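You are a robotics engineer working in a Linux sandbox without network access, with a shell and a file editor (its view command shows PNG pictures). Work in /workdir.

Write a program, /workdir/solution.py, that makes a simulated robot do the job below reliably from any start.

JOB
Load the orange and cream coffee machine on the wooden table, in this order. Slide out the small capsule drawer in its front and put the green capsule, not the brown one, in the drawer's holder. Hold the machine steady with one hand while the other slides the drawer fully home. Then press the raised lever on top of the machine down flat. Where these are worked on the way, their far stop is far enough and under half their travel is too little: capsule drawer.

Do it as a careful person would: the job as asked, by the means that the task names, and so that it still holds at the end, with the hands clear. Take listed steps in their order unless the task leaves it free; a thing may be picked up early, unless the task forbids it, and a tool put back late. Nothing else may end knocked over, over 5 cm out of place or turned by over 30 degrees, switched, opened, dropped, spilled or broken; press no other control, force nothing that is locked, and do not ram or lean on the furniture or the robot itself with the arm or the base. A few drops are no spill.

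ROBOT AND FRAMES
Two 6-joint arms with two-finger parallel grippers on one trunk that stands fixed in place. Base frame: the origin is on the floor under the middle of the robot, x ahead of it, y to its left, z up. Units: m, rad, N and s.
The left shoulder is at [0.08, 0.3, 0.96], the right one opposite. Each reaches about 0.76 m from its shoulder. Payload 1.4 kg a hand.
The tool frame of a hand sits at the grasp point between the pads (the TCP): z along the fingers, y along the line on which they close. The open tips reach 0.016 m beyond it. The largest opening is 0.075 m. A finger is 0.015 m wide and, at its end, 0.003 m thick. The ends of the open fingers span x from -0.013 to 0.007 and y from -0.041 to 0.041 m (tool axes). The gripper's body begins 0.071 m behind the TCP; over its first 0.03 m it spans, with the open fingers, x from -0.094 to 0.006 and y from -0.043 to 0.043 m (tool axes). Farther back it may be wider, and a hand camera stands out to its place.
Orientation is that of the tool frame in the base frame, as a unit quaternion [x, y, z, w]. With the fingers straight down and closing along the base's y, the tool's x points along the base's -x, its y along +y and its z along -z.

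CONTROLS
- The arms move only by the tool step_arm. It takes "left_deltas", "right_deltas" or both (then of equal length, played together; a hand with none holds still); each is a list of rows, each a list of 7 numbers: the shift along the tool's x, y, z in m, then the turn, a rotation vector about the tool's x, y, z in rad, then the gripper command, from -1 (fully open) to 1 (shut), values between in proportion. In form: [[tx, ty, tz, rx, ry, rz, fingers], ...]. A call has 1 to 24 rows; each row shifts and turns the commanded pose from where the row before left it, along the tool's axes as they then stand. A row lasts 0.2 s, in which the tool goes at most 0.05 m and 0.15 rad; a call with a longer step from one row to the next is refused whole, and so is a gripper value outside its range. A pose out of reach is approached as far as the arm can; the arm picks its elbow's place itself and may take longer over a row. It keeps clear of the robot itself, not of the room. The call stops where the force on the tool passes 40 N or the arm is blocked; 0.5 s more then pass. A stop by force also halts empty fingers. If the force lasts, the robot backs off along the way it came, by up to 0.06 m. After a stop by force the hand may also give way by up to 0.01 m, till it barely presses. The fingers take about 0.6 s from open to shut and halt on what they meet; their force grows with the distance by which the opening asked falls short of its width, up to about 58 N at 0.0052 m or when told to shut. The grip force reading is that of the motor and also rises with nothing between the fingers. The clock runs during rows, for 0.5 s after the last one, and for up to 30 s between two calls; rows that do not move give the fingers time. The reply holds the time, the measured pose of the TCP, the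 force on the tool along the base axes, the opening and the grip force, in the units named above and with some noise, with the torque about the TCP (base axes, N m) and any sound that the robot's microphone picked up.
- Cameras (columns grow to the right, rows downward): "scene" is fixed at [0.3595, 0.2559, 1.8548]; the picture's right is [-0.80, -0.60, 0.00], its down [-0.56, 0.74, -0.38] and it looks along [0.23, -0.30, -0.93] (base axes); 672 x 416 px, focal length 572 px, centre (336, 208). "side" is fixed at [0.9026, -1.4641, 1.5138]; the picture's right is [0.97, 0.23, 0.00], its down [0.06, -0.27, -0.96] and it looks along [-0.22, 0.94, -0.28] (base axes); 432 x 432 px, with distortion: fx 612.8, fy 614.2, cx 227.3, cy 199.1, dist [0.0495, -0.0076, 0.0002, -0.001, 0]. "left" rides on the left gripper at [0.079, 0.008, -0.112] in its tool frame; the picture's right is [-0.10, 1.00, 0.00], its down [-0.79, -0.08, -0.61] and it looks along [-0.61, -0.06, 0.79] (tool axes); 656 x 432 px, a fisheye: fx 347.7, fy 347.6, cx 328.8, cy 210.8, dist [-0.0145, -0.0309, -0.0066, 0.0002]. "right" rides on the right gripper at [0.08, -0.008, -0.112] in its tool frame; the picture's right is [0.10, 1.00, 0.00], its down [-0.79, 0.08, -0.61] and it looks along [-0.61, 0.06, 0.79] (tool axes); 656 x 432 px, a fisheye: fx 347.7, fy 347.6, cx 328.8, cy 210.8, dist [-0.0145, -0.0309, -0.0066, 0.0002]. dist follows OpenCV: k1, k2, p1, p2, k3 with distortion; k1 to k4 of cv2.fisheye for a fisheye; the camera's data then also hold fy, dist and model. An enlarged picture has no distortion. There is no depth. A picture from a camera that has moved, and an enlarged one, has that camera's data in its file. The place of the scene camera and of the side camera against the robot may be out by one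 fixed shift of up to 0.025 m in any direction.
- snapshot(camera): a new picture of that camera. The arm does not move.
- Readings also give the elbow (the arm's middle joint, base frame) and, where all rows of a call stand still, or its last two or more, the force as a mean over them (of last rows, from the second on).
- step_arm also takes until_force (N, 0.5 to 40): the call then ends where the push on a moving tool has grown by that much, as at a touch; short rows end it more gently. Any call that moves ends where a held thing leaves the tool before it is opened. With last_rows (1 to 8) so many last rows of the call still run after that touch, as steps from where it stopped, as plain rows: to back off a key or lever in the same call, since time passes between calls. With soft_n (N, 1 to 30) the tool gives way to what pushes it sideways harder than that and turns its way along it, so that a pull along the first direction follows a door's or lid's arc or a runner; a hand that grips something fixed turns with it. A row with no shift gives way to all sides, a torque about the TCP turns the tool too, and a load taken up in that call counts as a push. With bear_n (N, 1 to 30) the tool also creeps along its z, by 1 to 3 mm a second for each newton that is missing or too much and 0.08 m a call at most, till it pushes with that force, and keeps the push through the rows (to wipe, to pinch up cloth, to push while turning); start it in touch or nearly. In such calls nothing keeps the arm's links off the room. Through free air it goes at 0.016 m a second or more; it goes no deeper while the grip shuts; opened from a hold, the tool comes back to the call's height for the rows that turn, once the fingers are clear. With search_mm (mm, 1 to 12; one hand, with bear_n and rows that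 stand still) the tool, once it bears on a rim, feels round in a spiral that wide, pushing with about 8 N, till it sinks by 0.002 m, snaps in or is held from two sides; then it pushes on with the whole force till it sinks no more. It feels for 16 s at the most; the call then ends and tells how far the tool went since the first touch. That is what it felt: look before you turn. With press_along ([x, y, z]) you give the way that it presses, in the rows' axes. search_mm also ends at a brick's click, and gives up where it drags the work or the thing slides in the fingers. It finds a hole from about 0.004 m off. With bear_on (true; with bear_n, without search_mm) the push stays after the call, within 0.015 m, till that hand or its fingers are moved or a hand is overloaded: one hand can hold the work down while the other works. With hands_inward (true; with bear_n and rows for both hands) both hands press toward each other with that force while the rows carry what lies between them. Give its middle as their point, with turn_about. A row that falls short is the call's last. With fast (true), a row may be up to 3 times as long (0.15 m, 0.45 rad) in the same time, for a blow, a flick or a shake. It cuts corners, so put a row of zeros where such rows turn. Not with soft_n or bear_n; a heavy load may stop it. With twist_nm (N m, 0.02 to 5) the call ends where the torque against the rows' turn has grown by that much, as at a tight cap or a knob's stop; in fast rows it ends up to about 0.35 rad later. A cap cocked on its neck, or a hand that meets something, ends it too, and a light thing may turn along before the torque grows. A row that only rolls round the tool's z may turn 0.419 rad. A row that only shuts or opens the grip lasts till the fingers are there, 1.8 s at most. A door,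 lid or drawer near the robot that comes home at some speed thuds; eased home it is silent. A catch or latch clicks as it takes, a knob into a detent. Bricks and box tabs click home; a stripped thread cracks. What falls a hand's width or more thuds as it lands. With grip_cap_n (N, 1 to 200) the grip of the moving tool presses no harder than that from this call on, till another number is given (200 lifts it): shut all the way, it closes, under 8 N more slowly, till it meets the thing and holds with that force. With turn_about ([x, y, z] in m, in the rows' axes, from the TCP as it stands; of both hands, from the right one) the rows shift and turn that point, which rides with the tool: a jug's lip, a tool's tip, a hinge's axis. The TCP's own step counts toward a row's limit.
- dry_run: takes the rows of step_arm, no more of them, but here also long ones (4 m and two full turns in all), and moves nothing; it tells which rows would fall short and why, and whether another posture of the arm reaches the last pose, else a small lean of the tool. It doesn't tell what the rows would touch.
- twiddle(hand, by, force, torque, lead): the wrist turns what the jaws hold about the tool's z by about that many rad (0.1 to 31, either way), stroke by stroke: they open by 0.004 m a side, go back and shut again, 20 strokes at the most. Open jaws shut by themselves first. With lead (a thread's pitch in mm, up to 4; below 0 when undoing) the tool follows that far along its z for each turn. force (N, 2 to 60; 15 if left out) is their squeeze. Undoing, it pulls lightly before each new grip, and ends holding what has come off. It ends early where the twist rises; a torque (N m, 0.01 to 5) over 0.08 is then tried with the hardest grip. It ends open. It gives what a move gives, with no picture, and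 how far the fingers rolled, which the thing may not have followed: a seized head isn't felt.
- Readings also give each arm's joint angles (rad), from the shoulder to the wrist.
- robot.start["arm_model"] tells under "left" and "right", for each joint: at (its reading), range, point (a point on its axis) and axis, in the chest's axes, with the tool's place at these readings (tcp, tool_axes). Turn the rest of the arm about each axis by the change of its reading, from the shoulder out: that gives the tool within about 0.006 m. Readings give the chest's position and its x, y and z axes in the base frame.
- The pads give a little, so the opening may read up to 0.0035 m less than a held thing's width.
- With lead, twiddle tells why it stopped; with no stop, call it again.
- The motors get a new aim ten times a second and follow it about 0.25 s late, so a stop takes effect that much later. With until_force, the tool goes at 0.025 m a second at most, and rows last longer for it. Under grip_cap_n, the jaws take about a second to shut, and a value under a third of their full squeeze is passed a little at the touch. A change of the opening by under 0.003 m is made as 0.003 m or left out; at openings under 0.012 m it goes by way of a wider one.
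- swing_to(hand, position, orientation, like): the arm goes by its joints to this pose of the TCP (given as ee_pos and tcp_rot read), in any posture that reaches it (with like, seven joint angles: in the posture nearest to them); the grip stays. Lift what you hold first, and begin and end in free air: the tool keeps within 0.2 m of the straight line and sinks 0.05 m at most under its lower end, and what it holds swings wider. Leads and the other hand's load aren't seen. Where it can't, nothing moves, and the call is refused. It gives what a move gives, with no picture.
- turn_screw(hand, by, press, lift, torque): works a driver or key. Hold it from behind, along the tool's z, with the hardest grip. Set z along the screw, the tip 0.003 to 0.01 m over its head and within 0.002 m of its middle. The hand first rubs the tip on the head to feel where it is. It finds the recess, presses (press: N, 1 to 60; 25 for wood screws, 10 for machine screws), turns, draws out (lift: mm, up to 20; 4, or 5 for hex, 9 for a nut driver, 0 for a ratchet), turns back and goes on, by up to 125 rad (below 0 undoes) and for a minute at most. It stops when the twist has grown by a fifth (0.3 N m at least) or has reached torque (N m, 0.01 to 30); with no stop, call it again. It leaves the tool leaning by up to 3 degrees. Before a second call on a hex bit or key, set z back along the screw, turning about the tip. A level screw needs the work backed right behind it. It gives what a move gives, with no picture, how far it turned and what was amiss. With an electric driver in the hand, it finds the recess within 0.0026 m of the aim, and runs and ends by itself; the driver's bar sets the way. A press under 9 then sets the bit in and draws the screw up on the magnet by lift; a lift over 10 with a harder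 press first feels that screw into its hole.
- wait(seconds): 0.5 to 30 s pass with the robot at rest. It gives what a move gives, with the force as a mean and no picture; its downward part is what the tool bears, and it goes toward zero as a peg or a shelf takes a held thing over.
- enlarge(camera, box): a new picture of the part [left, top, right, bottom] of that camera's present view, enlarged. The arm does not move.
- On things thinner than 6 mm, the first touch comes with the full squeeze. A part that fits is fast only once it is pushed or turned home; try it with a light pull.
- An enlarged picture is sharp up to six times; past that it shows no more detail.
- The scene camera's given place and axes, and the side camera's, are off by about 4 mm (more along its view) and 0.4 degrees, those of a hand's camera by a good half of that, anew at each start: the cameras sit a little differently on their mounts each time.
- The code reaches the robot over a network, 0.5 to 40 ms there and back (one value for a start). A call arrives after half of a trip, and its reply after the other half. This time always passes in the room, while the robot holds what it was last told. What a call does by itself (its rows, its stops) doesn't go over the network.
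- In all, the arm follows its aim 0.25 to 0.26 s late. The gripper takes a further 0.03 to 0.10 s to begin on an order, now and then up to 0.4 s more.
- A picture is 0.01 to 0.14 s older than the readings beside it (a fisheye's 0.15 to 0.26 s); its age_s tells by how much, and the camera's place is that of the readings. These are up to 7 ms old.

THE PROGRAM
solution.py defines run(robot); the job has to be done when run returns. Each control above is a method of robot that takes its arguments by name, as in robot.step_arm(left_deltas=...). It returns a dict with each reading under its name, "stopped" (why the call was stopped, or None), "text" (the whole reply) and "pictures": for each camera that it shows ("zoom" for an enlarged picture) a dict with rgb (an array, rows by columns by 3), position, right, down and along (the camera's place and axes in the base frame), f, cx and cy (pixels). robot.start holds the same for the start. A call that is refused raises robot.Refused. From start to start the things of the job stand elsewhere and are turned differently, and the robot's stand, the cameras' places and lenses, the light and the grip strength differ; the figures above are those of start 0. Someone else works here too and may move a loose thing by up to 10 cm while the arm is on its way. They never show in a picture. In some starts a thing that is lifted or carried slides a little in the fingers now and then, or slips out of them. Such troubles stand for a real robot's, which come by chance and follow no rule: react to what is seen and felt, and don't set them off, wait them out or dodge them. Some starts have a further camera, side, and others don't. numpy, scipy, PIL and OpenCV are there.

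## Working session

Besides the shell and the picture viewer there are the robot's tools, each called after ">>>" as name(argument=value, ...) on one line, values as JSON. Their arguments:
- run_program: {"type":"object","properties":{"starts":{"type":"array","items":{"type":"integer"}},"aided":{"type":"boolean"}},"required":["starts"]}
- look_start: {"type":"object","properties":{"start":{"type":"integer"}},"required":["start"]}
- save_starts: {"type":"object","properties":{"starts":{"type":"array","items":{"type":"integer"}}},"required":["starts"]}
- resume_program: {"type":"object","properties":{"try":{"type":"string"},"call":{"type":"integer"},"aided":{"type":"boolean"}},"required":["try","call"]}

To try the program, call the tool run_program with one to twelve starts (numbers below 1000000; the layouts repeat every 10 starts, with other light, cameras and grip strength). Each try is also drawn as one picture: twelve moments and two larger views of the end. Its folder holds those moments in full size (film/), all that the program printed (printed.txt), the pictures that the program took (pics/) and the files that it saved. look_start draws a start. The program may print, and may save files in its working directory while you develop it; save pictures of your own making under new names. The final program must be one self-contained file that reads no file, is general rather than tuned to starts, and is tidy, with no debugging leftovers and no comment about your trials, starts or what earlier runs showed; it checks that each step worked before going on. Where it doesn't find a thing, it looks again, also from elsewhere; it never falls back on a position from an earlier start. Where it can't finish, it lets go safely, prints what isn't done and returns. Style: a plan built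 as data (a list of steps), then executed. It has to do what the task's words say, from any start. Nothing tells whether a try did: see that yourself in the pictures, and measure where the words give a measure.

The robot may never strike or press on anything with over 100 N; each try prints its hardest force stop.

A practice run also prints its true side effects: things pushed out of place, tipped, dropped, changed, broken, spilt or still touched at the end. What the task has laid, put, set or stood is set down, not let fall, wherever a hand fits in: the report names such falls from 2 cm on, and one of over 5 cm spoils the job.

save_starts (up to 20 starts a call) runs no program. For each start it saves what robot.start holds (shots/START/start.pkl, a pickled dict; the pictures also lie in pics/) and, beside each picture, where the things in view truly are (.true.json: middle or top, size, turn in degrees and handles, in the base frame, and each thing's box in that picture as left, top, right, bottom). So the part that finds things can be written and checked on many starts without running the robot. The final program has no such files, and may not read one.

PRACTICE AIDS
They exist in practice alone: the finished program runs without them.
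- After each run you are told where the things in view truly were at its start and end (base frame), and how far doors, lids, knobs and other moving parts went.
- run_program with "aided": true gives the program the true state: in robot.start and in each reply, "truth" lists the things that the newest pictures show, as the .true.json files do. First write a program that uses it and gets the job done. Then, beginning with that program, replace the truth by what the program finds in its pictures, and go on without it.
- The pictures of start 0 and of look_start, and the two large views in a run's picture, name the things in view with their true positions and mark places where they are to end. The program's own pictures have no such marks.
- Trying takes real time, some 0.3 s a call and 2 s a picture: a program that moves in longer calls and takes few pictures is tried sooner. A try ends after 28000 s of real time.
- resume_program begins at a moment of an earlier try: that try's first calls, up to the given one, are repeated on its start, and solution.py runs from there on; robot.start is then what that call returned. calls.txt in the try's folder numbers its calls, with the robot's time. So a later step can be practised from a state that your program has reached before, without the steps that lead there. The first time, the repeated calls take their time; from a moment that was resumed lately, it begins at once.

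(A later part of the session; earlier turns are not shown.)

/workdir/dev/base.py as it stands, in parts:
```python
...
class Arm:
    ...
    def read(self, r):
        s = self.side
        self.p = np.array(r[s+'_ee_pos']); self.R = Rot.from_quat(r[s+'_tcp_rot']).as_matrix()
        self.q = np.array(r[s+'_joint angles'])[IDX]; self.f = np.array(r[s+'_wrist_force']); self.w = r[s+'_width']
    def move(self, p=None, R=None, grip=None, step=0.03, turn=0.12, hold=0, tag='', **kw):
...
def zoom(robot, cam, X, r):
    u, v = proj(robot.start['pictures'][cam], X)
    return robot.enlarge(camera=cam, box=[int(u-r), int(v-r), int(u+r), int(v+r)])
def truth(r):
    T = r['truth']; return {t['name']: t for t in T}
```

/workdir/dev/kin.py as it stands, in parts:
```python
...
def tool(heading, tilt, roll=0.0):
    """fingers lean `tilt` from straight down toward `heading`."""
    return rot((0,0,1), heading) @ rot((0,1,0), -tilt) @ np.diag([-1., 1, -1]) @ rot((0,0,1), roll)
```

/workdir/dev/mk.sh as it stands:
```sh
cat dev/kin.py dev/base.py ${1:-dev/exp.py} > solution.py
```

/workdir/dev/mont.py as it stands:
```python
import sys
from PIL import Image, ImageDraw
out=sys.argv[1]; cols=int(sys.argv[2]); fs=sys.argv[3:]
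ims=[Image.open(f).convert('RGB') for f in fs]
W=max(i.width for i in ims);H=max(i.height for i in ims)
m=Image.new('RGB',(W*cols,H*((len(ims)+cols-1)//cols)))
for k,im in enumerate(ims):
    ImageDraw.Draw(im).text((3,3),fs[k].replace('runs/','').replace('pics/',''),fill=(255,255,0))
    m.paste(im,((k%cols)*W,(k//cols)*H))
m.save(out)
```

>>> run_program(starts=[1], aided=true)

```text
start 1: the program ran to its end; ended at 27 s after 38 calls; force stops 0; side effects: none; picture: runs/003_start1/film.png
truly, at the start (base frame, m): capsule drawer middle [0.56, -0.018, 0.924], slid to 0.0001 (shut 0.0, open 0.072); coffee capsule middle [0.419, -0.075, 0.764], turned -150.0 degrees; capsule holder top [0.582, -0.009, 0.924], turned -69.0 degrees; capsule coffee machine middle [0.667, 0.023, 0.871], turned -69.0 degrees; piercing lever middle [0.641, 0.013, 1.079], turned to 54.3 degrees (shut 0.0, open 55.0); coffee capsule middle [0.4, -0.24, 0.764], turned -180.0 degrees; crumb of crust middle [0.375, 0.24, 0.752], turned 180.0 degrees; crumb of crust middle [0.328, 0.244, 0.753], turned -46.0 degrees; crumb of crust middle [0.35, 0.224, 0.752], turned -113.0 degrees; napkin middle [0.377, 0.387, 0.751], its own corners [[0.52, 0.525, 0.751], [0.26, 0.532, 0.753], [0.245, 0.266, 0.751], [0.505, 0.259, 0.752]], 100% lying open; crumb of crust middle [0.305, 0.228, 0.751], turned 22.0 degrees; mandarin middle [0.608, 0.27, 0.779], turned 180.0 degrees; fruit bowl middle [0.65, 0.27, 0.779], turned -180.0 degrees; mandarin middle [0.663, 0.242, 0.778], turned 180.0 degrees; mandarin middle [0.672, 0.299, 0.779], turned -179.0 degrees; baguette middle [0.65, 0.48, 0.776], turned 180.0 degrees
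truly, at the end (base frame, m): capsule drawer middle [0.56, -0.018, 0.924], slid to 0.0001 (shut 0.0, open 0.072); coffee capsule middle [0.419, -0.075, 0.764], turned -150.0 degrees; capsule holder top [0.582, -0.009, 0.924], turned -69.0 degrees; capsule coffee machine middle [0.667, 0.023, 0.871], turned -69.0 degrees; piercing lever middle [0.641, 0.013, 1.079], turned to 54.3 degrees (shut 0.0, open 55.0); crumb of crust middle [0.375, 0.24, 0.752], turned 180.0 degrees; short coffee button middle [0.567, 0.027, 0.995], slid to -0.0 (shut 0.0, open 0.002); long coffee button middle [0.594, -0.046, 0.995], slid to -0.0 (shut 0.0, open 0.002); crumb of crust middle [0.328, 0.244, 0.753], turned -46.0 degrees; crumb of crust middle [0.35, 0.224, 0.752], turned -113.0 degrees; napkin middle [0.377, 0.387, 0.751], its own corners [[0.52, 0.525, 0.751], [0.26, 0.532, 0.753], [0.245, 0.266, 0.751], [0.505, 0.259, 0.752]], 100% lying open; crumb of crust middle [0.305, 0.228, 0.751], turned 22.0 degrees; mandarin middle [0.608, 0.27, 0.779], turned 180.0 degrees; coffee capsule middle [0.4, -0.24, 0.764], turned -180.0 degrees; fruit bowl middle [0.65, 0.27, 0.779], turned -180.0 degrees; mandarin middle [0.663, 0.242, 0.778], turned 180.0 degrees
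truly, parts that move: capsule drawer slides from 0 (shut) to 72 (open) mm: 0.1 at the start, 0.1 to 0.1 on the way, 0.1 at the end; piercing lever turns from 0 (shut) to 55 (open) degrees: 54.3 at the start, 54.3 to 54.3 on the way, 54.3 at the end; long coffee button slides from 0 (shut) to 2 (open) mm: -0 at the start, -0 to -0 on the way, -0 at the end; short coffee button slides from 0 (shut) to 2 (open) mm: -0 at the start, -0 to -0 on the way, -0 at the end
.0747  0.955 ] err [1.3 0.2 6. ] rot [ 0.5 -0.2  0.2] F [ 0.2 -0.6  2.5] w 0.0749 0.1 stop None {}
 right t 12.3 p [ 0.4079 -0.0745  0.9549] err [1.4 0.4 3.9] rot [ 0.5 -0.2  0.2] F [-0.8 -0.6  0.4] w 0.0749 0.1 stop None {}
 right t 13.1 p [ 0.4075 -0.0747  0.9546] err [1.  0.2 1.6] rot [ 0.4 -0.1  0.2] F [ 0.2 -1.1 -0.3] w 0.0749 0.1 stop None {}
 right t 13.8 p [ 0.4066 -0.0752  0.9538] err [ 0.1 -0.3 -1.2] rot [0.3 0.  0.2] F [-0.7 -1.6 -1.5] w 0.0749 0.0 stop None {}
 right t 14.5 p [ 0.4064 -0.0761  0.9534] err [-0.1 -1.2 -3.6] rot [0.1 0.1 0.2] F [-1.6 -1.2 -1.9] w 0.0749 0.1 stop None {}
 right t 15.2 p [ 0.4062 -0.0757  0.9534] err [-0.3 -0.8 -1.6] rot [0.1 0.1 0.2] F [-0.9 -1.7 -2.2] w 0.0749 0.0 stop None {}
 right t 15.9 p [ 0.4061 -0.0757  0.9534] err [-0.4 -0.8  0.4] rot [0.1 0.1 0.2] F [ 0.9 -0.9 -1.4] w 0.0749 0.1 stop None {}
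 right t 16.6 p [ 0.4069 -0.0758  0.9537] err [ 0.4 -0.9  2.7] rot [0.3 0.2 0.2] F [0.4 0.3 1.5] w 0.0749 0.1 stop None {}
 right t 17.4 p [ 0.4071 -0.0754  0.9537] err [ 0.6 -0.5  4.7] rot [0.4 0.  0.2] F [0.8 0.2 1.1] w 0.0749 0.1 stop None {}
 right t 18.1 p [ 0.4071 -0.0747  0.9534] err [ 0.6 -1.8  4.4] rot [ 0.4 -0.1  0.2] F [ 0.6 -0.4  1.6] w 0.0749 0.1 stop None {}
 right t 18.8 p [ 0.4059 -0.0727  0.9517] err [-0.6 -1.8  2.7] rot [0.1 0.  0.3] F [-2.5 -3.7 -0.6] w 0.0749 0.0 stop None {}
 right t 19.5 p [ 0.4048 -0.0711  0.9503] err [-1.7 -2.2  1.3] rot [0.  0.2 0.5] F [-1.8 -3.3  0. ] w 0.0749 0.1 stop None {}
 right t 20.2 p [ 0.4038 -0.0696  0.9488] err [-2.7 -2.7 -0.2] rot [-0.1  0.4  0.4] F [-1.1 -1.9 -0.3] w 0.0749 0.1 stop None {}
 right t 20.9 p [ 0.4043 -0.0703  0.9487] err [-2.2 -1.4 -0.3] rot [-0.1  0.5  0.3] F [-1.2 -0.1 -0.2] w 0.0749 0.1 stop None {}
 right t 21.6 p [ 0.405  -0.0713  0.9488] err [-1.5 -0.4 -0.2] rot [-0.1  0.3  0.3] F [-0.4  0.1  0.7] w 0.0749 0.1 stop None {}
 right t 22.4 p [ 0.4052 -0.0718  0.9488] err [-1.3  1.1 -0.2] rot [-0.1  0.3  0.1] F [1.5 2.  0.9] w 0.0749 0.0 stop None {}
 right t 23.1 p [ 0.4061 -0.0739  0.9478] err [-0.4  1.  -1.2] rot [-0.2  0.5 -0. ] F [4.3 5.5 2.1] w 0.0749 0.1 stop None {}
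 right t 24.2 p [ 0.4584 -0.0561  0.9299] err [-4.4 -2.2  0.9] rot [-0.2  0.5 -0.1] F [-5.7 -2.6 -0.5] w 0.0749 0.1 stop None {}
 right t 25.3 p [ 0.4641 -0.0536  0.9282] err [ 1.3  0.3 -0.8] rot [0.2 0.7 0.2] F [3.6 1.3 0.5] w 0.0749 0.1 stop None {}
 right t 27.1 p [ 0.4606 -0.0545  0.932 ] err [-2.2 -0.6  3. ] rot [ 0.  -0.8  0.6] F [-5.6 -2.2 -2.8] w 0.0 43.2 stop None {}
```

```bash
cd /workdir; head -14 runs/003_start1/printed.txt; ls runs/003_start1/pics; python3 dev/mont.py view/a.png 3 $(ls runs/003_start1/pics/*.png | grep -v 000_)
```

```text
 right t 1.7 p [ 0.3975 -0.303   0.9433] err [ 1.1  0.1 -0.9] rot [-0.2  0.4 -0.1] F [3.3 0.  2.4] w 0.0749 0.1 stop None {}
 right t 4.0 p [ 0.4058 -0.0765  0.9477] err [-0.7 -1.6 -1.3] rot [0.  0.6 0.2] F [0.6 0.5 1. ] w 0.0749 0.0 stop None {}
zero right t 4.7 p [ 0.4061 -0.0764  0.9478] err [-0.4 -1.5 -1.2] rot [0.1 0.5 0.1] F [-0.5 -2.3 -0.7] w 0.0749 0.1 stop None {}
zero right t 5.4 p [ 0.4061 -0.0764  0.9478] err [-0.4 -1.5 -1.2] rot [0.1 0.5 0.1] F [-1.2 -1.8  0.8] w 0.0749 0.0 stop None {}
zero right t 6.1 p [ 0.4061 -0.0763  0.9479] err [-0.4 -1.4 -1.1] rot [0.1 0.5 0.1] F [-0.2  0.1  0.4] w 0.0749 0.1 stop None {}
 right t 7.1 p [ 0.4078 -0.0749  0.9832] err [ 1.3 -0.  -5.8] rot [0.1 0.5 0.2] F [ 0.7 -1.2 -2.8] w 0.0749 0.1 stop None {}
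 right t 8.0 p [ 0.4075 -0.0758  0.9552] err [ 1.  -0.9  6.2] rot [ 0.5 -0.2  0.1] F [ 1.2 -0.8  3. ] w 0.0749 0.0 stop None {}
 right t 8.9 p [ 0.4063 -0.0768  0.9853] err [-0.2 -1.9 -3.7] rot [0.1 0.5 0.1] F [-2.2 -2.  -3.6] w 0.0749 0.1 stop None {}
 right t 9.8 p [ 0.4076 -0.0752  0.955 ] err [ 1.1 -0.3  6. ] rot [ 0.6 -0.2  0.3] F [ 0.1 -0.7  3. ] w 0.0749 0.0 stop None {}
 right t 10.7 p [ 0.4073 -0.075   0.9852] err [ 0.8 -0.1 -3.8] rot [0.1 0.5 0.2] F [ 0.7 -1.2 -3.5] w 0.0749 0.1 stop None {}
 right t 11.6 p [ 0.4078 -0.0747  0.955 ] err [1.3 0.2 6. ] rot [ 0.5 -0.2  0.2] F [ 0.2 -0.6  2.5] w 0.0749 0.1 stop None {}
 right t 12.3 p [ 0.4079 -0.0745  0.9549] err [1.4 0.4 3.9] rot [ 0.5 -0.2  0.2] F [-0.8 -0.6  0.4] w 0.0749 0.1 stop None {}
 right t 13.1 p [ 0.4075 -0.0747  0.9546] err [1.  0.2 1.6] rot [ 0.4 -0.1  0.2] F [ 0.2 -1.1 -0.3] w 0.0749 0.1 stop None {}
 right t 13.8 p [ 0.4066 -0.0752  0.9538] err [ 0.1 -0.3 -1.2] rot [0.3 0.  0.2] F [-0.7 -1.6 -1.5] w 0.0749 0.0 stop None {}
000_left.json
000_left.png
000_right.json
000_right.png
000_scene.json
000_scene.png
000_side.json
000_side.png
007_right.json
007_right.png
034_right.json
034_right.png
035_zoom.json
035_zoom.png
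036_zoom.json
036_zoom.png
038_right.json
038_right.png
041_right.json
041_right.png
042_zoom.json
042_zoom.png
043_zoom.json
043_zoom.png
```

View /workdir/view/a.png

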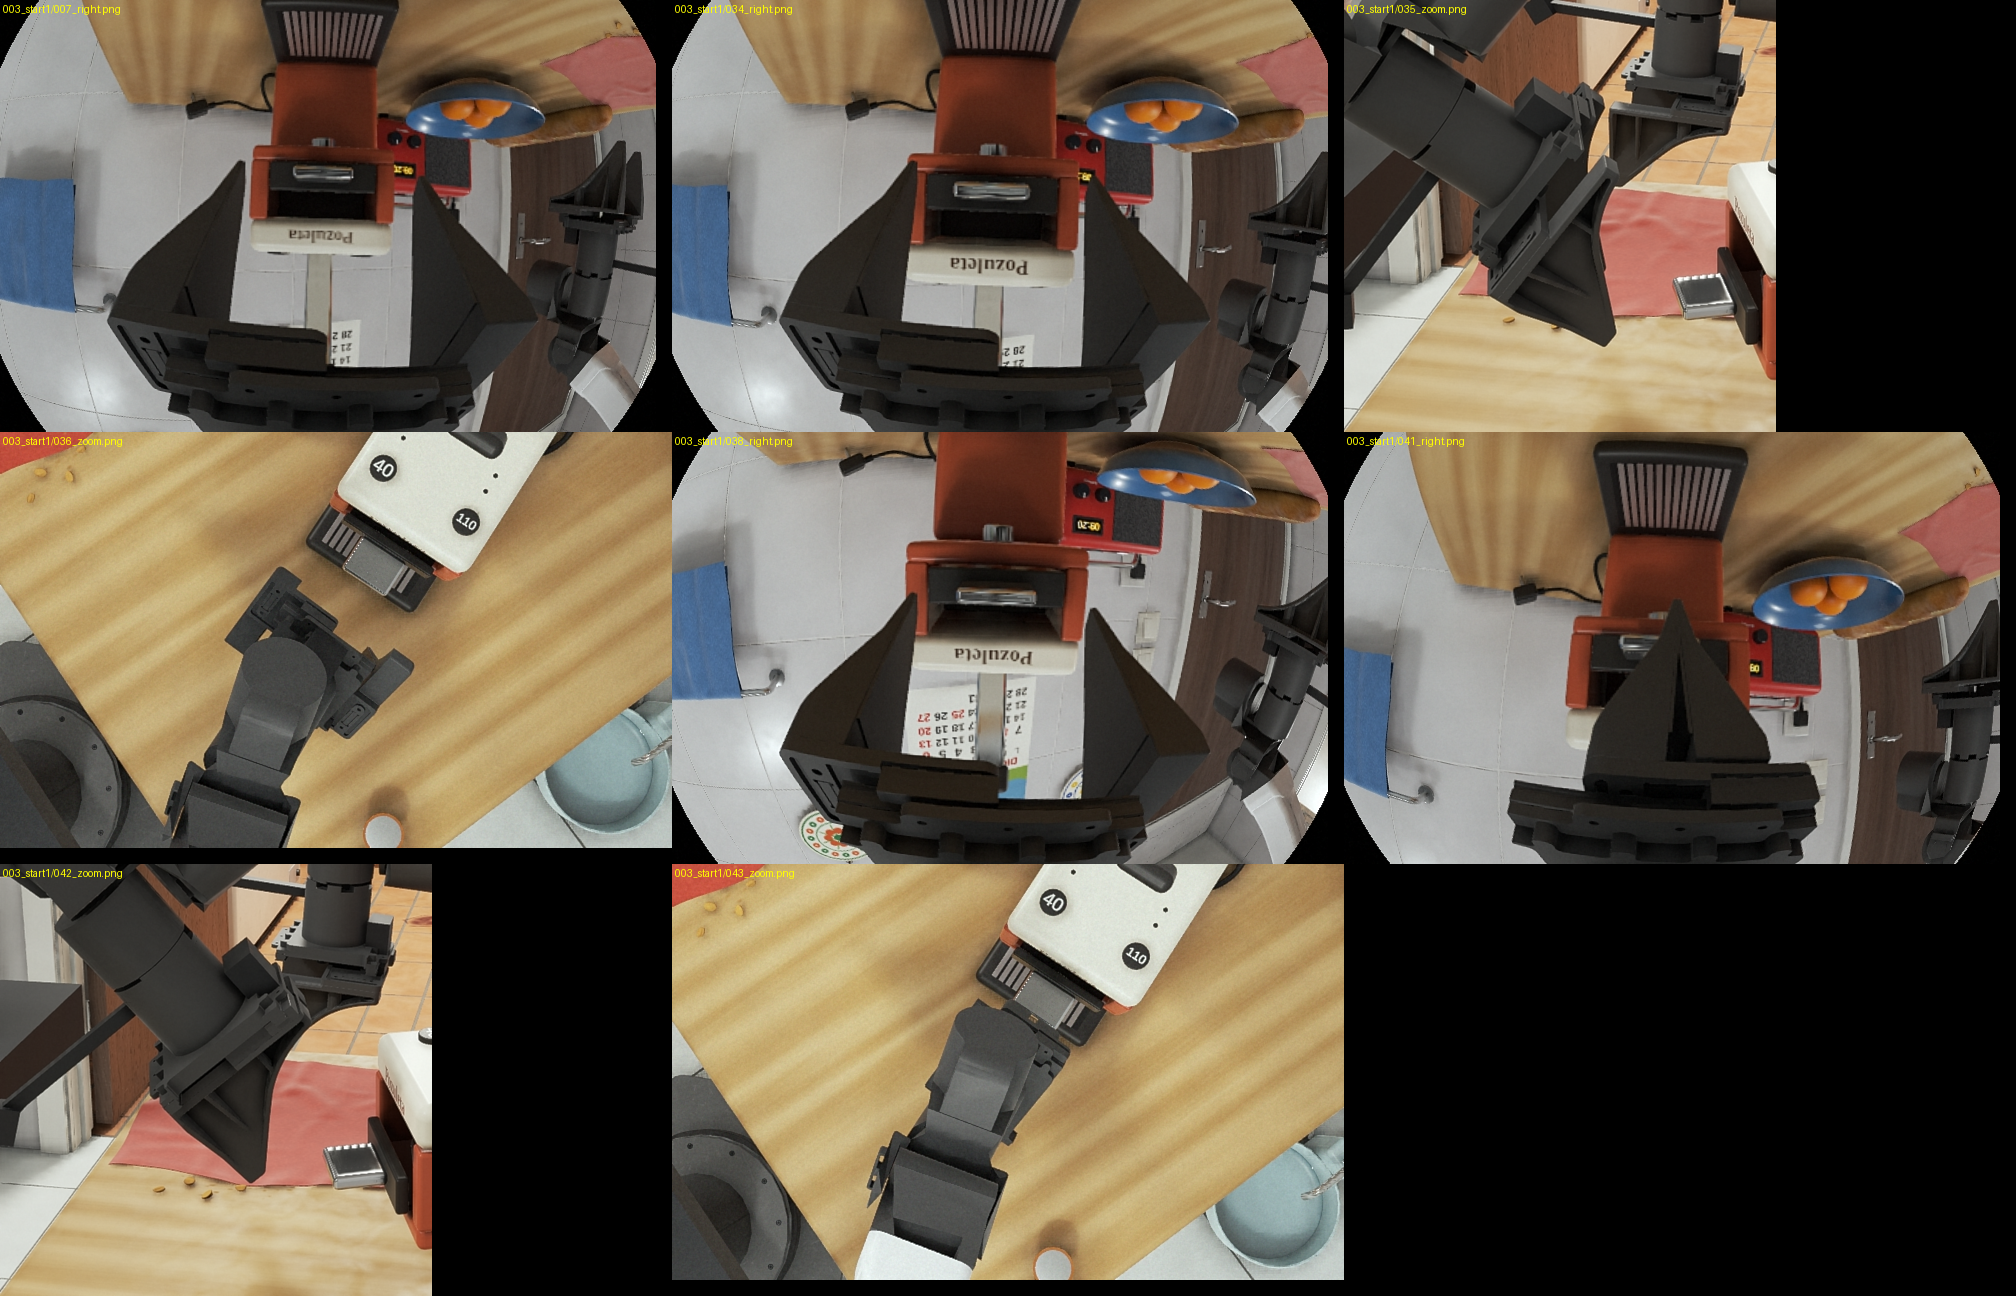

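```bash
cd /workdir; cat > dev/exp.py <<'EOF'
def show(r):
    T = truth(r)
    print('   ', {k: (T[k].get('centre'), T[k].get('now'), T[k].get('yaw'), T[k].get('top')) for k in ('capsule drawer','capsule coffee machine','capsule holder') if k in T})
def run(robot):
    T = truth(robot.start)
    h = np.array(T['capsule drawer']['handles'][0]); u = np.array(T['capsule drawer']['axis']); u/=np.linalg.norm(u)
    hd = np.arctan2(-u[1], -u[0]); Z = np.array([0,0,1.])
    a = Arm(robot, 'right' if hd > 0 else 'left')
    R = tool(hd, np.radians(50))
    a.move(a.cp + 0.06*Z, tool(0, 0.5))
    a.move(h + 0.06*u + 0.0*Z, R)
    robot.snapshot(camera=a.side)
    a.move(h + 0.003*u + 0.002*Z, R, step=0.01)
    robot.snapshot(camera=a.side)
    zoom(robot,'side',h,40)
    a.move(grip=1, hold=3)
    robot.snapshot(camera=a.side)
    zoom(robot,'side',h,40)
    for i in range(9):
        show(a.move(a.cp+0.01*u, step=0.005))
        print(a.last['text'].splitlines()[-1])
    robot.snapshot(camera=a.side)
    a.move(grip=-1, hold=3)
    a.move(a.cp+0.04*u)
    robot.snapshot(camera=a.side)
    zoom(robot,'side',h+0.02*u,40); zoom(robot,'scene',h+0.02*u,40)
    a.move(h+0.10*u+0.06*Z, tool(hd, np.radians(35)))
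    robot.snapshot(camera=a.side)
    a.move(h+0.04*u+0.05*Z, tool(hd, np.radians(35)))
    robot.snapshot(camera=a.side)
    robot.enlarge(camera=a.side, box=[200,100,456,300])
    zoom(robot,'side',h+0.02*u+0.05*Z,60)
    a.move(h+0.15*u+0.05*Z, tool(hd, np.radians(35)))
    a.move(a.cp+[0,0.2 if a.side=='left' else -0.2,0])
    zoom(robot,'side',h+0.02*u,40); show(zoom(robot,'scene',h+0.02*u,40))
EOF
sh dev/mk.sh
```

```text
(no output)
```

>>> run_program(starts=[1], aided=true)

```text
start 1: the program ran to its end; ended at 24 s after 34 calls; force stops 0; side effects: none; picture: runs/004_start1/film.png
truly, at the start (base frame, m): capsule drawer middle [0.56, -0.018, 0.924], slid to 0.0001 (shut 0.0, open 0.072); coffee capsule middle [0.419, -0.075, 0.764], turned -150.0 degrees; capsule holder top [0.582, -0.009, 0.924], turned -69.0 degrees; capsule coffee machine middle [0.667, 0.023, 0.871], turned -69.0 degrees; piercing lever middle [0.641, 0.013, 1.079], turned to 54.3 degrees (shut 0.0, open 55.0); coffee capsule middle [0.4, -0.24, 0.764], turned -180.0 degrees; crumb of crust middle [0.375, 0.24, 0.752], turned 180.0 degrees; crumb of crust middle [0.328, 0.244, 0.753], turned -46.0 degrees; crumb of crust middle [0.35, 0.224, 0.752], turned -113.0 degrees; napkin middle [0.377, 0.387, 0.751], its own corners [[0.52, 0.525, 0.751], [0.26, 0.532, 0.753], [0.245, 0.266, 0.751], [0.505, 0.259, 0.752]], 100% lying open; crumb of crust middle [0.305, 0.228, 0.751], turned 22.0 degrees; mandarin middle [0.608, 0.27, 0.779], turned 180.0 degrees; fruit bowl middle [0.65, 0.27, 0.779], turned -180.0 degrees; mandarin middle [0.663, 0.242, 0.778], turned 180.0 degrees; mandarin middle [0.672, 0.299, 0.779], turned -179.0 degrees; baguette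 middle [0.65, 0.48, 0.776], turned 180.0 degrees
truly, at the end (base frame, m): capsule drawer middle [0.493, -0.043, 0.924], slid to 0.072 (shut 0.0, open 0.072); coffee capsule middle [0.419, -0.075, 0.764], turned -150.0 degrees; capsule holder top [0.515, -0.034, 0.924], turned -69.0 degrees; capsule coffee machine middle [0.667, 0.023, 0.871], turned -69.0 degrees; piercing lever middle [0.641, 0.013, 1.079], turned to 54.3 degrees (shut 0.0, open 55.0); crumb of crust middle [0.375, 0.24, 0.752], turned 180.0 degrees; crumb of crust middle [0.328, 0.244, 0.753], turned -46.0 degrees; crumb of crust middle [0.35, 0.224, 0.752], turned -113.0 degrees; napkin middle [0.377, 0.387, 0.751], its own corners [[0.52, 0.525, 0.751], [0.26, 0.532, 0.753], [0.245, 0.266, 0.751], [0.505, 0.259, 0.752]], 100% lying open; crumb of crust middle [0.305, 0.228, 0.751], turned 22.0 degrees; coffee capsule middle [0.4, -0.24, 0.764], turned -180.0 degrees; mandarin middle [0.608, 0.27, 0.779], turned 180.0 degrees; fruit bowl middle [0.65, 0.27, 0.779], turned -180.0 degrees; mandarin middle [0.663, 0.242, 0.778], turned 180.0 degrees; mandarin middle [0.672, 0.299, 0.779], turned -179.0 degrees; long coffee button middle [0.594, -0.046, 0.995], slid to -0.0 (shut 0.0, open 0.002)
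truly, parts that move: capsule drawer slides from 0 (shut) to 72 (open) mm: 0.1 at the start, -0 to 72 on the way, 72 at the end; piercing lever turns from 0 (shut) to 55 (open) degrees: 54.3 at the start, 54.3 to 54.3 on the way, 54.3 at the end; long coffee button slides from 0 (shut) to 2 (open) mm: -0 at the start, -0 to -0 on the way, -0 at the end; short coffee button slides from 0 (shut) to 2 (open) mm: -0 at the start, -0 to -0 on the way, -0 at the end
7.8 -0.3  2.9] rot [-1.3 -1.3  1.8] F [5.3 0.5 0.3] w 0.0428 55.6 stop None {}
    {'capsule drawer': ([0.513, -0.035, 0.924], 0.0506, None, None), 'capsule coffee machine': ([0.667, 0.023, 0.871], None, -69.0, None), 'capsule holder': (None, None, -69.0, [0.535, -0.027, 0.924])}
chest axes: [[1.0, 0.0, 0.0], [0.0, 1.0, 0.0], [0.0, 0.0, 1.0]]
 right t 13.9 p [ 0.4583 -0.0589  0.9338] err [ 7.7 -0.4  2.8] rot [-1.3 -1.3  1.9] F [5.3 0.4 1.2] w 0.0428 55.4 stop None {}
    {'capsule drawer': ([0.503, -0.039, 0.924], 0.0608, None, None), 'capsule coffee machine': ([0.667, 0.023, 0.871], None, -69.0, None), 'capsule holder': (None, None, -69.0, [0.525, -0.03, 0.924])}
chest axes: [[1.0, 0.0, 0.0], [0.0, 1.0, 0.0], [0.0, 0.0, 1.0]]
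 right t 14.8 p [ 0.4486 -0.0626  0.9339] err [ 7.4 -0.6  2.9] rot [-1.3 -1.3  1.8] F [ 5.8 -0.5  0.4] w 0.0428 55.0 stop None {}
    {'capsule drawer': ([0.493, -0.042, 0.924], 0.071, None, None), 'capsule coffee machine': ([0.667, 0.023, 0.871], None, -69.0, None), 'capsule holder': (None, None, -69.0, [0.516, -0.034, 0.924])}
chest axes: [[1.0, 0.0, 0.0], [0.0, 1.0, 0.0], [0.0, 0.0, 1.0]]
 right t 15.7 p [ 0.4472 -0.0633  0.9337] err [15.4  2.2  2.7] rot [-0.5 -2.4  1.8] F [11.6  2.9 -0.5] w 0.0428 55.4 stop None {}
    {'capsule drawer': ([0.493, -0.043, 0.924], 0.072, None, None), 'capsule coffee machine': ([0.667, 0.023, 0.871], None, -69.0, None), 'capsule holder': (None, None, -69.0, [0.515, -0.034, 0.924])}
chest axes: [[1.0, 0.0, -0.0003], [0.0, 1.0, 0.0], [0.0003, 0.0, 1.0]]
 right t 17.3 p [ 0.437  -0.0627  0.9307] err [ 5.2  2.8 -0.3] rot [ 0.3 -0.3  0.4] F [ 4.6  1.1 -2.1] w 0.0749 0.1 stop None {}
 right t 18.2 p [ 0.4    -0.0765  0.932 ] err [5.6 2.9 1. ] rot [ 0.2 -0.1  0.5] F [ 3.7  2.1 -0.3] w 0.0749 0.0 stop None {}
 right t 19.4 p [ 0.4241 -0.07    0.9901] err [-1.2 -2.1  1.1] rot [ 0.1 -0.6  0.2] F [-6.  -4.7 -3.2] w 0.0749 0.1 stop None {}
 right t 20.5 p [ 0.4812 -0.0485  0.9832] err [-0.3 -1.5  4.2] rot [ 0.3 -0.4 -0.2] F [-9.3 -4.7 -4.3] w 0.0749 0.1 stop None {}
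 right t 21.8 p [ 0.3829 -0.0869  0.9795] err [ 4.5 -1.6  0.5] rot [-0.   0.6  0.4] F [5.4 3.6 2.5] w 0.0749 0.0 stop None {}
 right t 23.8 p [ 0.3807 -0.2847  0.9798] err [2.3 0.6 0.8] rot [-0.1 -0.  -0.2] F [-0.8  0.6 -1.2] w 0.0749 0.0 stop None {}
    {'capsule drawer': ([0.493, -0.043, 0.924], 0.072, None, None), 'capsule coffee machine': ([0.667, 0.023, 0.871], None, -69.0, None), 'capsule holder': (None, None, -69.0, [0.515, -0.034, 0.924])}
```

```bash
cd /workdir; grep -v chest runs/004_start1/printed.txt | head -16 | cut -c1-150;  python3 dev/mont.py view/a.png 3 $(ls runs/004_start1/pics/*.png | grep -v 000_ | head -15)
```

```text
 right t 1.7 p [ 0.3975 -0.303   0.9433] err [ 1.1  0.1 -0.9] rot [-0.2  0.4 -0.1] F [3.3 0.  2.4] w 0.0749 0.1 stop None {}
 right t 4.0 p [ 0.4622 -0.0558  0.9298] err [-0.6 -1.9  0.8] rot [0.3 0.4 0.2] F [-5.5 -4.4 -0.2] w 0.0749 0.0 stop None {}
 right t 5.7 p [ 0.515  -0.0332  0.9348] err [-1.2  0.8  3.8] rot [ 0.6 -0.5  0. ] F [-5.3 -3.6 -3.5] w 0.0749 0.1 stop None {}
 right t 7.3 p [ 0.5156 -0.0373  0.934 ] err [-0.6 -3.3  3. ] rot [-1.6 -0.7  1.6] F [-3.1 -3.9  1. ] w 0.0432 55.5 stop None {}
 right t 8.4 p [ 0.5144 -0.0376  0.934 ] err [ 7.6 -0.1  3. ] rot [-1.  -1.6  1.7] F [6.4 2.3 1.3] w 0.0428 55.1 stop None {}
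    {'capsule drawer': ([0.559, -0.018, 0.924], 0.0007, None, None), 'capsule coffee machine': ([0.667, 0.023, 0.871], None, -69.0, None), 'capsule ho
 right t 9.3 p [ 0.5056 -0.041   0.9341] err [8.2 0.  3.1] rot [-1.  -1.6  1.9] F [4.9 2.  1.4] w 0.0428 55.3 stop None {}
    {'capsule drawer': ([0.551, -0.021, 0.924], 0.0101, None, None), 'capsule coffee machine': ([0.667, 0.023, 0.871], None, -69.0, None), 'capsule ho
 right t 10.2 p [ 0.4952 -0.0452  0.934 ] err [ 7.1 -0.7  3. ] rot [-1.  -1.5  2. ] F [5.1 1.1 0.5] w 0.0428 55.0 stop None {}
    {'capsule drawer': ([0.54, -0.025, 0.924], 0.0212, None, None), 'capsule coffee machine': ([0.667, 0.023, 0.871], None, -69.0, None), 'capsule hol
 right t 11.2 p [ 0.486  -0.0488  0.9342] err [ 7.3 -0.8  3.2] rot [-1.1 -1.4  1.8] F [7.7 3.4 0. ] w 0.0428 54.9 stop None {}
    {'capsule drawer': ([0.531, -0.028, 0.924], 0.031, None, None), 'capsule coffee machine': ([0.667, 0.023, 0.871], None, -69.0, None), 'capsule hol
 right t 12.1 p [ 0.4768 -0.0518  0.9339] err [ 7.5 -0.3  2.9] rot [-1.1 -1.4  1.8] F [7.8 3.3 1.2] w 0.0428 55.5 stop None {}
    {'capsule drawer': ([0.522, -0.032, 0.924], 0.041, None, None), 'capsule coffee machine': ([0.667, 0.023, 0.871], None, -69.0, None), 'capsule hol
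 right t 13.0 p [ 0.4678 -0.0553  0.9339] err [ 7.8 -0.3  2.9] rot [-1.3 -1.3  1.8] F [5.3 0.5 0.3] w 0.0428 55.6 stop None {}
    {'capsule drawer': ([0.513, -0.035, 0.924], 0.0506, None, None), 'capsule coffee machine': ([0.667, 0.023, 0.871], None, -69.0, None), 'capsule ho
```

View /workdir/view/a.png

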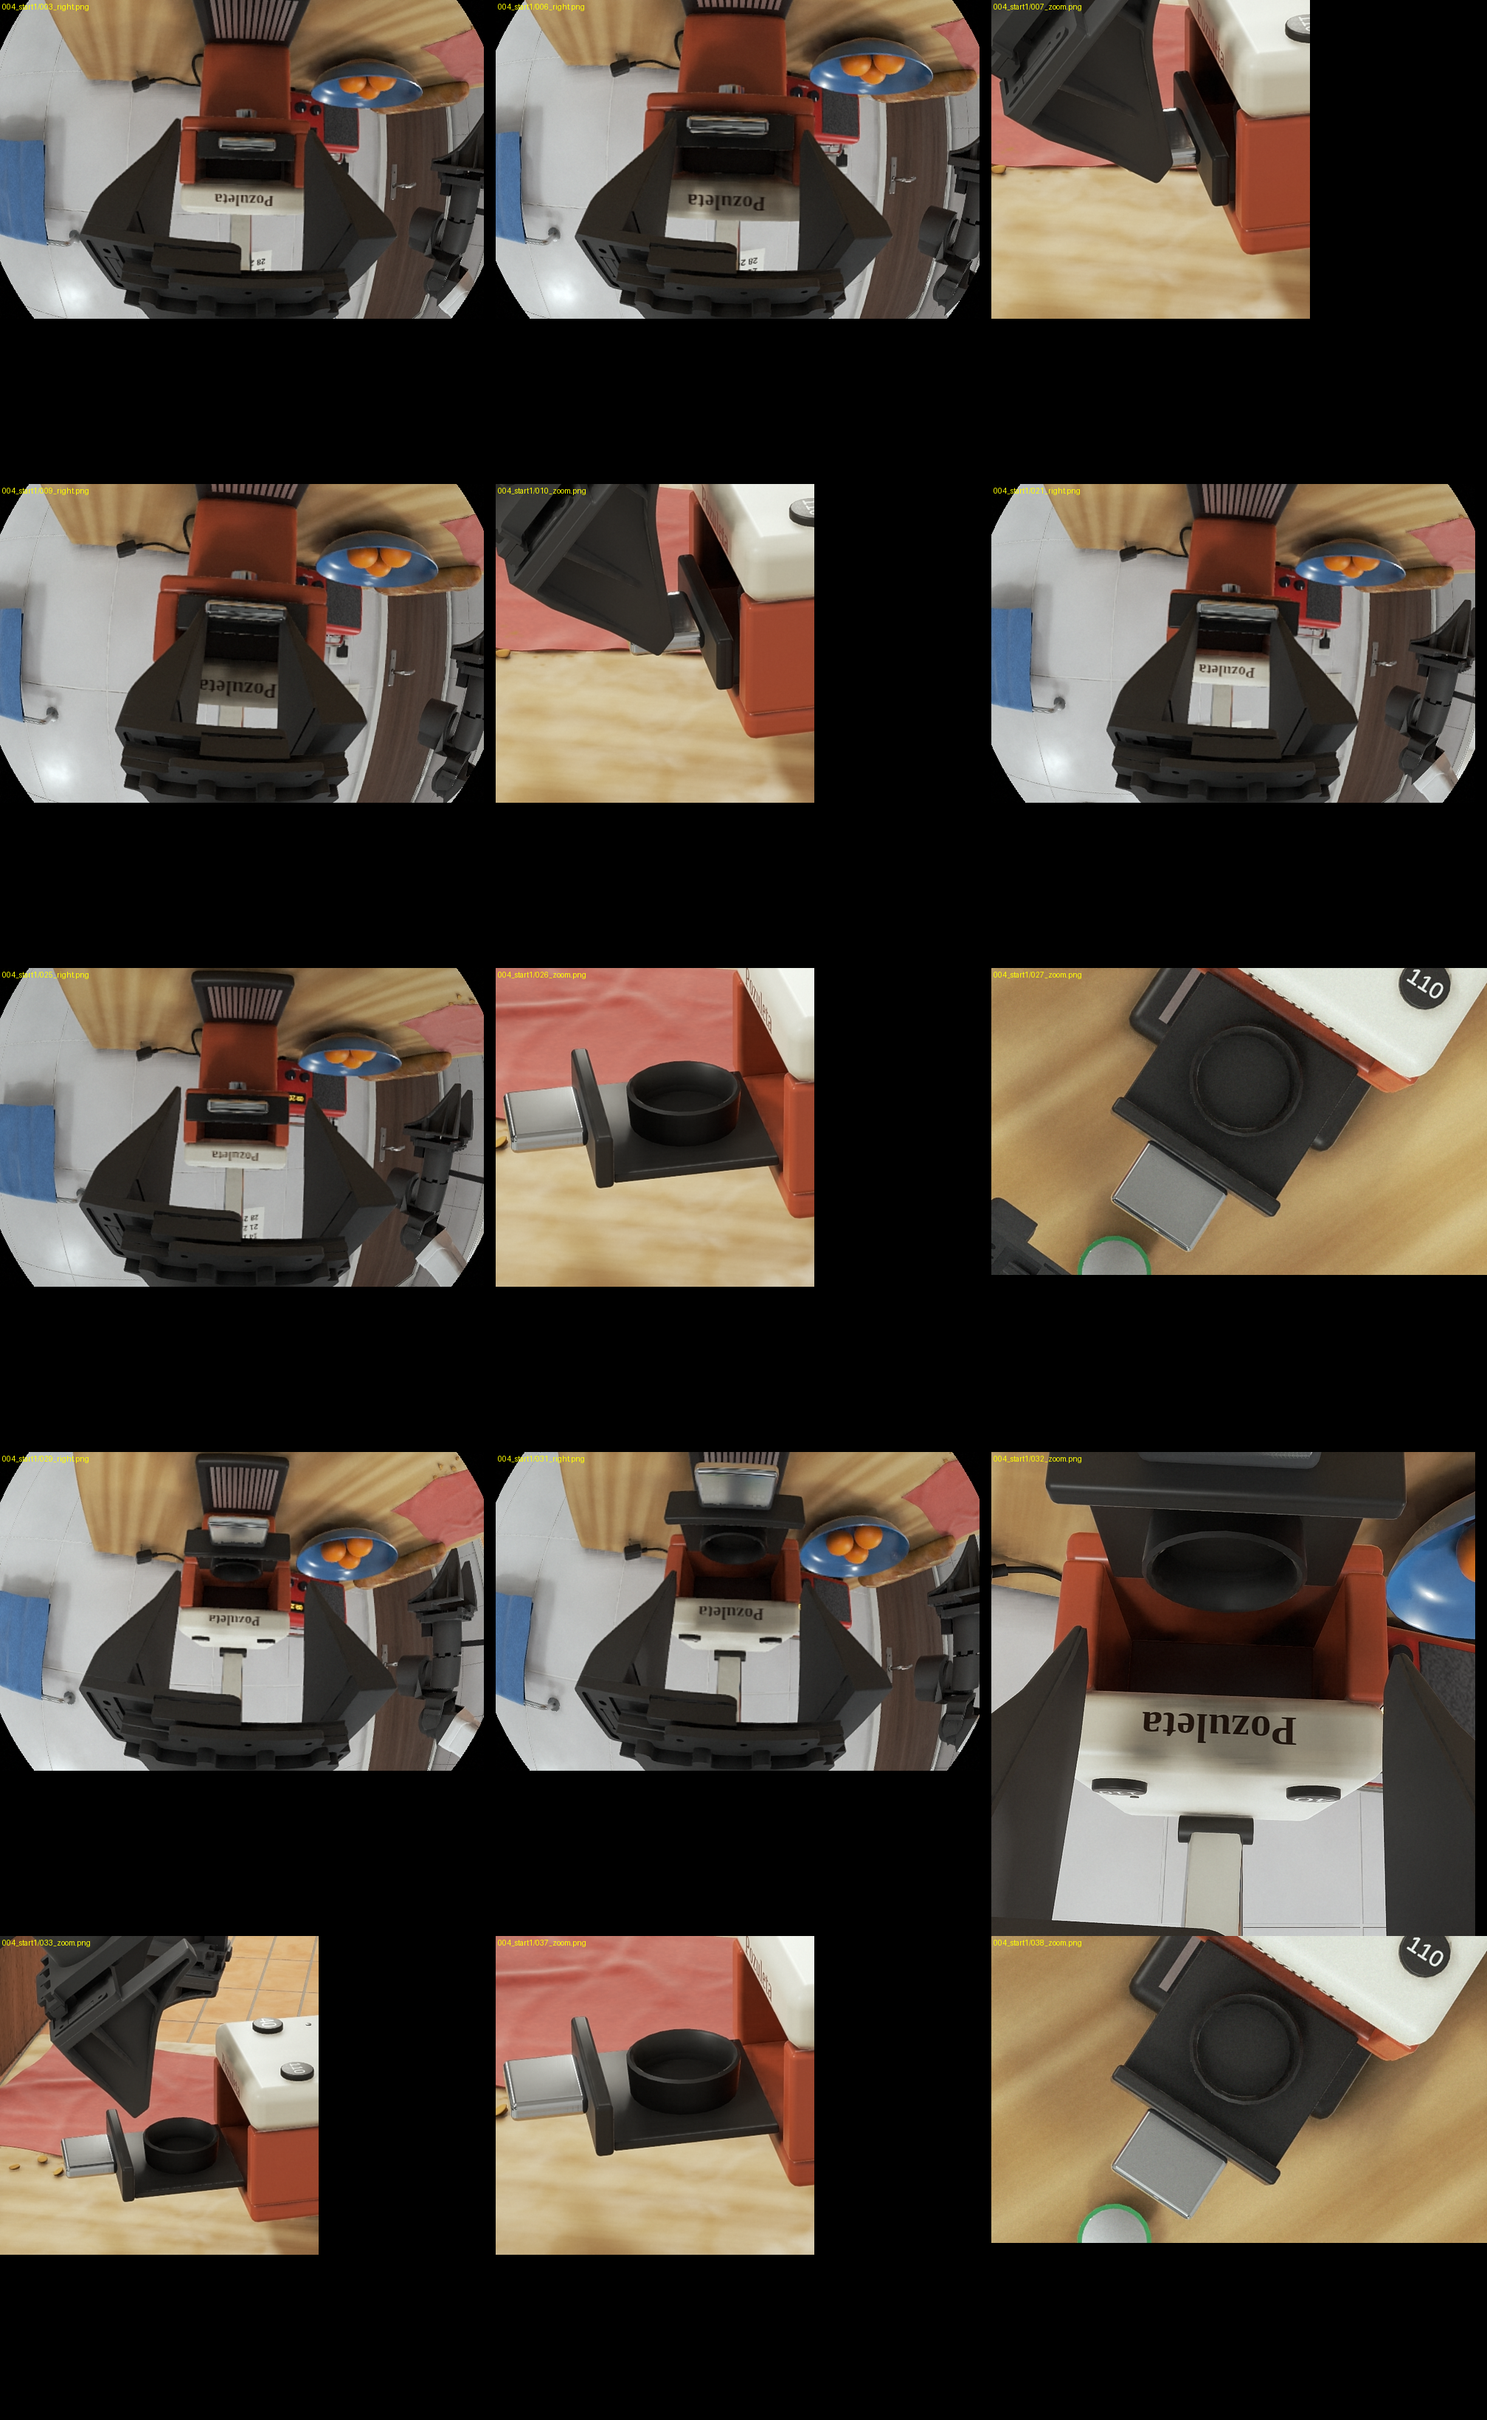

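```bash
cd /workdir; cat runs/004_start1/pics/032_zoom.json; echo; cat runs/004_start1/pics/031_right.json; echo; cat > dev/exp.py <<'EOF'
def show(r):
    T = truth(r)
    print('      ', [(k[:14], T[k].get('centre'), T[k].get('now'), T[k].get('yaw')) for k in ('capsule drawer','capsule coffee machine','piercing lever') if k in T], [(t['centre'], t['tilt']) for t in r['truth'] if t['name']=='coffee capsule'][:1])
    ex = [l for l in r['text'].splitlines() if not l.startswith(('left','right','chest','time'))]
    if ex: print('      ', ex)
def look(robot, a, box=(158,0,498,340)):
    return robot.enlarge(camera=a.side, box=list(box))
def run(robot):
    T = truth(robot.start)
    h = np.array(T['capsule drawer']['handles'][0]); u = np.array(T['capsule drawer']['axis']); u/=np.linalg.norm(u)
    hd = np.arctan2(-u[1], -u[0]); Z = np.array([0,0,1.]); v = np.cross(Z, u)
    C = np.array(T['capsule coffee machine']['centre']); C[2] = 0
    cap = np.array([t['centre'] for t in robot.start['truth'] if t['name']=='coffee capsule'][0])
    a = Arm(robot, 'right' if hd > 0 else 'left'); b = Arm(robot, 'left' if hd > 0 else 'right')
    R = tool(hd, np.radians(45))
    a.move(a.cp + 0.06*Z, tool(0, 0.5))
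    a.move(h + 0.06*u + 0.05*Z, R, hold=1); look(robot, a)
    a.move(h + 0.04*u + 0.0*Z, R, hold=1); look(robot, a)
    a.move(h + 0.003*u + 0.0*Z, R, step=0.01, hold=1); look(robot, a)
    a.move(grip=1, hold=3, grip_cap_n=30)
    show(a.move(a.cp+0.085*u, step=0.008))
    a.move(grip=-1, hold=3)
    a.move(a.cp+0.03*u+0.04*Z, hold=1); look(robot, a)
    zoom(robot,'side',h+0.02*u,40); zoom(robot,'scene',h+0.02*u,40)
    sh = np.array([0.06, 0.3 if a.side=='left' else -0.3, 0])
    ch = np.arctan2(*(cap-sh)[1::-1]); Rc = tool(ch, np.radians(40))
    a.move(cap + 0.2*Z - 0.08*Rc[:,2]*[1,1,0], Rc)
    a.move(cap + 0.02*Z - 0.06*Rc[:,2], Rc, hold=1); show(look(robot, a))
    g = cap + 0.016*Z - 0.007*Rc[:,2]*[1,1,0]/np.sin(np.radians(40))
    a.move(g, step=0.01, hold=1); look(robot, a); zoom(robot,'side',cap,36)
    a.move(grip=1, hold=3, grip_cap_n=10); show(look(robot, a)); zoom(robot,'side',cap,36)
    a.move(a.cp+0.03*Z, hold=1); show(look(robot, a))
    a.move(a.cp+0.05*u); a.move(a.cp*[1,1,0]+0.99*Z)
    off = g - cap; offl = Rc.T @ off
    Rp = tool(hd, np.radians(40))
    goal = C + 0.163*u + 0.924*Z + Rp @ offl
    a.move(goal+0.04*Z+0.03*u, Rp, hold=1); show(look(robot, a))
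    a.move(goal+0.025*Z, Rp, hold=1); show(look(robot, a)); zoom(robot,'side',h+0.02*u,40)
    for i in range(4):
        show(a.move(a.cp-0.007*Z, step=0.004))
    look(robot, a); zoom(robot,'side',h+0.02*u,40)
    a.move(grip=-0.5, hold=3); show(look(robot, a))
    a.move(a.cp+0.04*Z+0.02*u); a.move(a.cp+0.08*u, hold=1); show(look(robot, a)); zoom(robot,'side',h+0.02*u,40); zoom(robot,'scene',h+0.02*u,40)
    s = 1 if b.side=='left' else -1
    spot = C + 0.02*u - s*0.048*v + 0.993*Z
    shb = np.array([0.06, 0.3*s, 0]); hb = np.arctan2(*(spot-shb)[1::-1]) - s*0.4
    Rb = tool(hb, np.radians(55))
    b.move(b.cp+0.12*Z, tool(0,0.7), grip=1)
    b.move(spot+0.05*Z-0.08*Rb[:,2], Rb, hold=1); look(robot, b)
    b.move(spot+0.012*Z-0.016*Rb[:,2], Rb, hold=1); look(robot, b)
    show(b.move(hold=7, bear_n=10, bear_on=True, press_along=[float(x) for x in -Rb.T@Z]))
    zoom(robot,'side',spot,90); zoom(robot,'scene',spot,120)
    a.move(h+0.12*u, R); a.move(h+0.075*u, R, step=0.01, hold=1); look(robot, a)
    a.move(grip=1, hold=3, grip_cap_n=30)
    for i in range(6):
        show(a.move(a.cp-0.016*u, step=0.005)); print('   B', a.last[b.side+'_ee_pos'], a.last[b.side+'_wrist_force'])
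    a.move(a.cp+0.012*u)
    a.move(grip=-1, hold=3)
    show(a.move(a.cp+0.06*u))
    b.read(a.last); print('B', b.p, b.cp)
    show(b.move(b.cp+0.03*Z)); b.move(b.cp-0.15*Rb[:,2]*[1,1,0])
    a.move(a.cp+0.1*Z, hold=1); look(robot, a)
    def knob(th): return C + (-0.028+0.145*np.cos(th))*u + (1.002+0.145*np.sin(th))*Z
    Rl = tool(hd, np.radians(65))
    a.move(knob(0.95)+0.1*u+0.04*Z, Rl, grip=0.6, hold=1); look(robot, a)
    a.move(knob(0.95)+0.04*Z, Rl, hold=1); look(robot, a)
    zoom(robot,'side',knob(0.5),70)
    for d in np.arange(55, -16, -5.):
        th = np.radians(max(d,0))
        show(a.move(knob(th)+0.014*Z+min(d,0)*0.0015*Z+0.003*u, step=0.006))
        if d in (30, 0): zoom(robot,'side',knob(0.5),70)
    zoom(robot,'side',knob(0.0),36); look(robot, a)
    show(a.move(a.cp+0.06*Z)); show(a.move(a.cp+0.1*u, hold=1)); look(robot, a); zoom(robot,'scene',knob(0.0),80)
EOF
sh dev/mk.sh
```

```text
{"position": [0.3616, -0.101, 1.0302], "right": [-0.4212, 0.9054, -0.0536], "down": [0.2421, 0.1691, 0.9554], "along": [0.8741, 0.3894, -0.2904], "f": 814.4, "cx": 330.2, "cy": 357.2, "age_s": 0.215}
{"position": [0.3616, -0.101, 1.0302], "right": [-0.4212, 0.9054, -0.0535], "down": [0.242, 0.169, 0.9554], "along": [0.8741, 0.3894, -0.2903], "f": 347.7, "cx": 328.8, "cy": 210.8, "fy": 347.6, "dist": [-0.0145, -0.0309, -0.0066, 0.0002], "model": "fisheye", "age_s": 0.238}
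```

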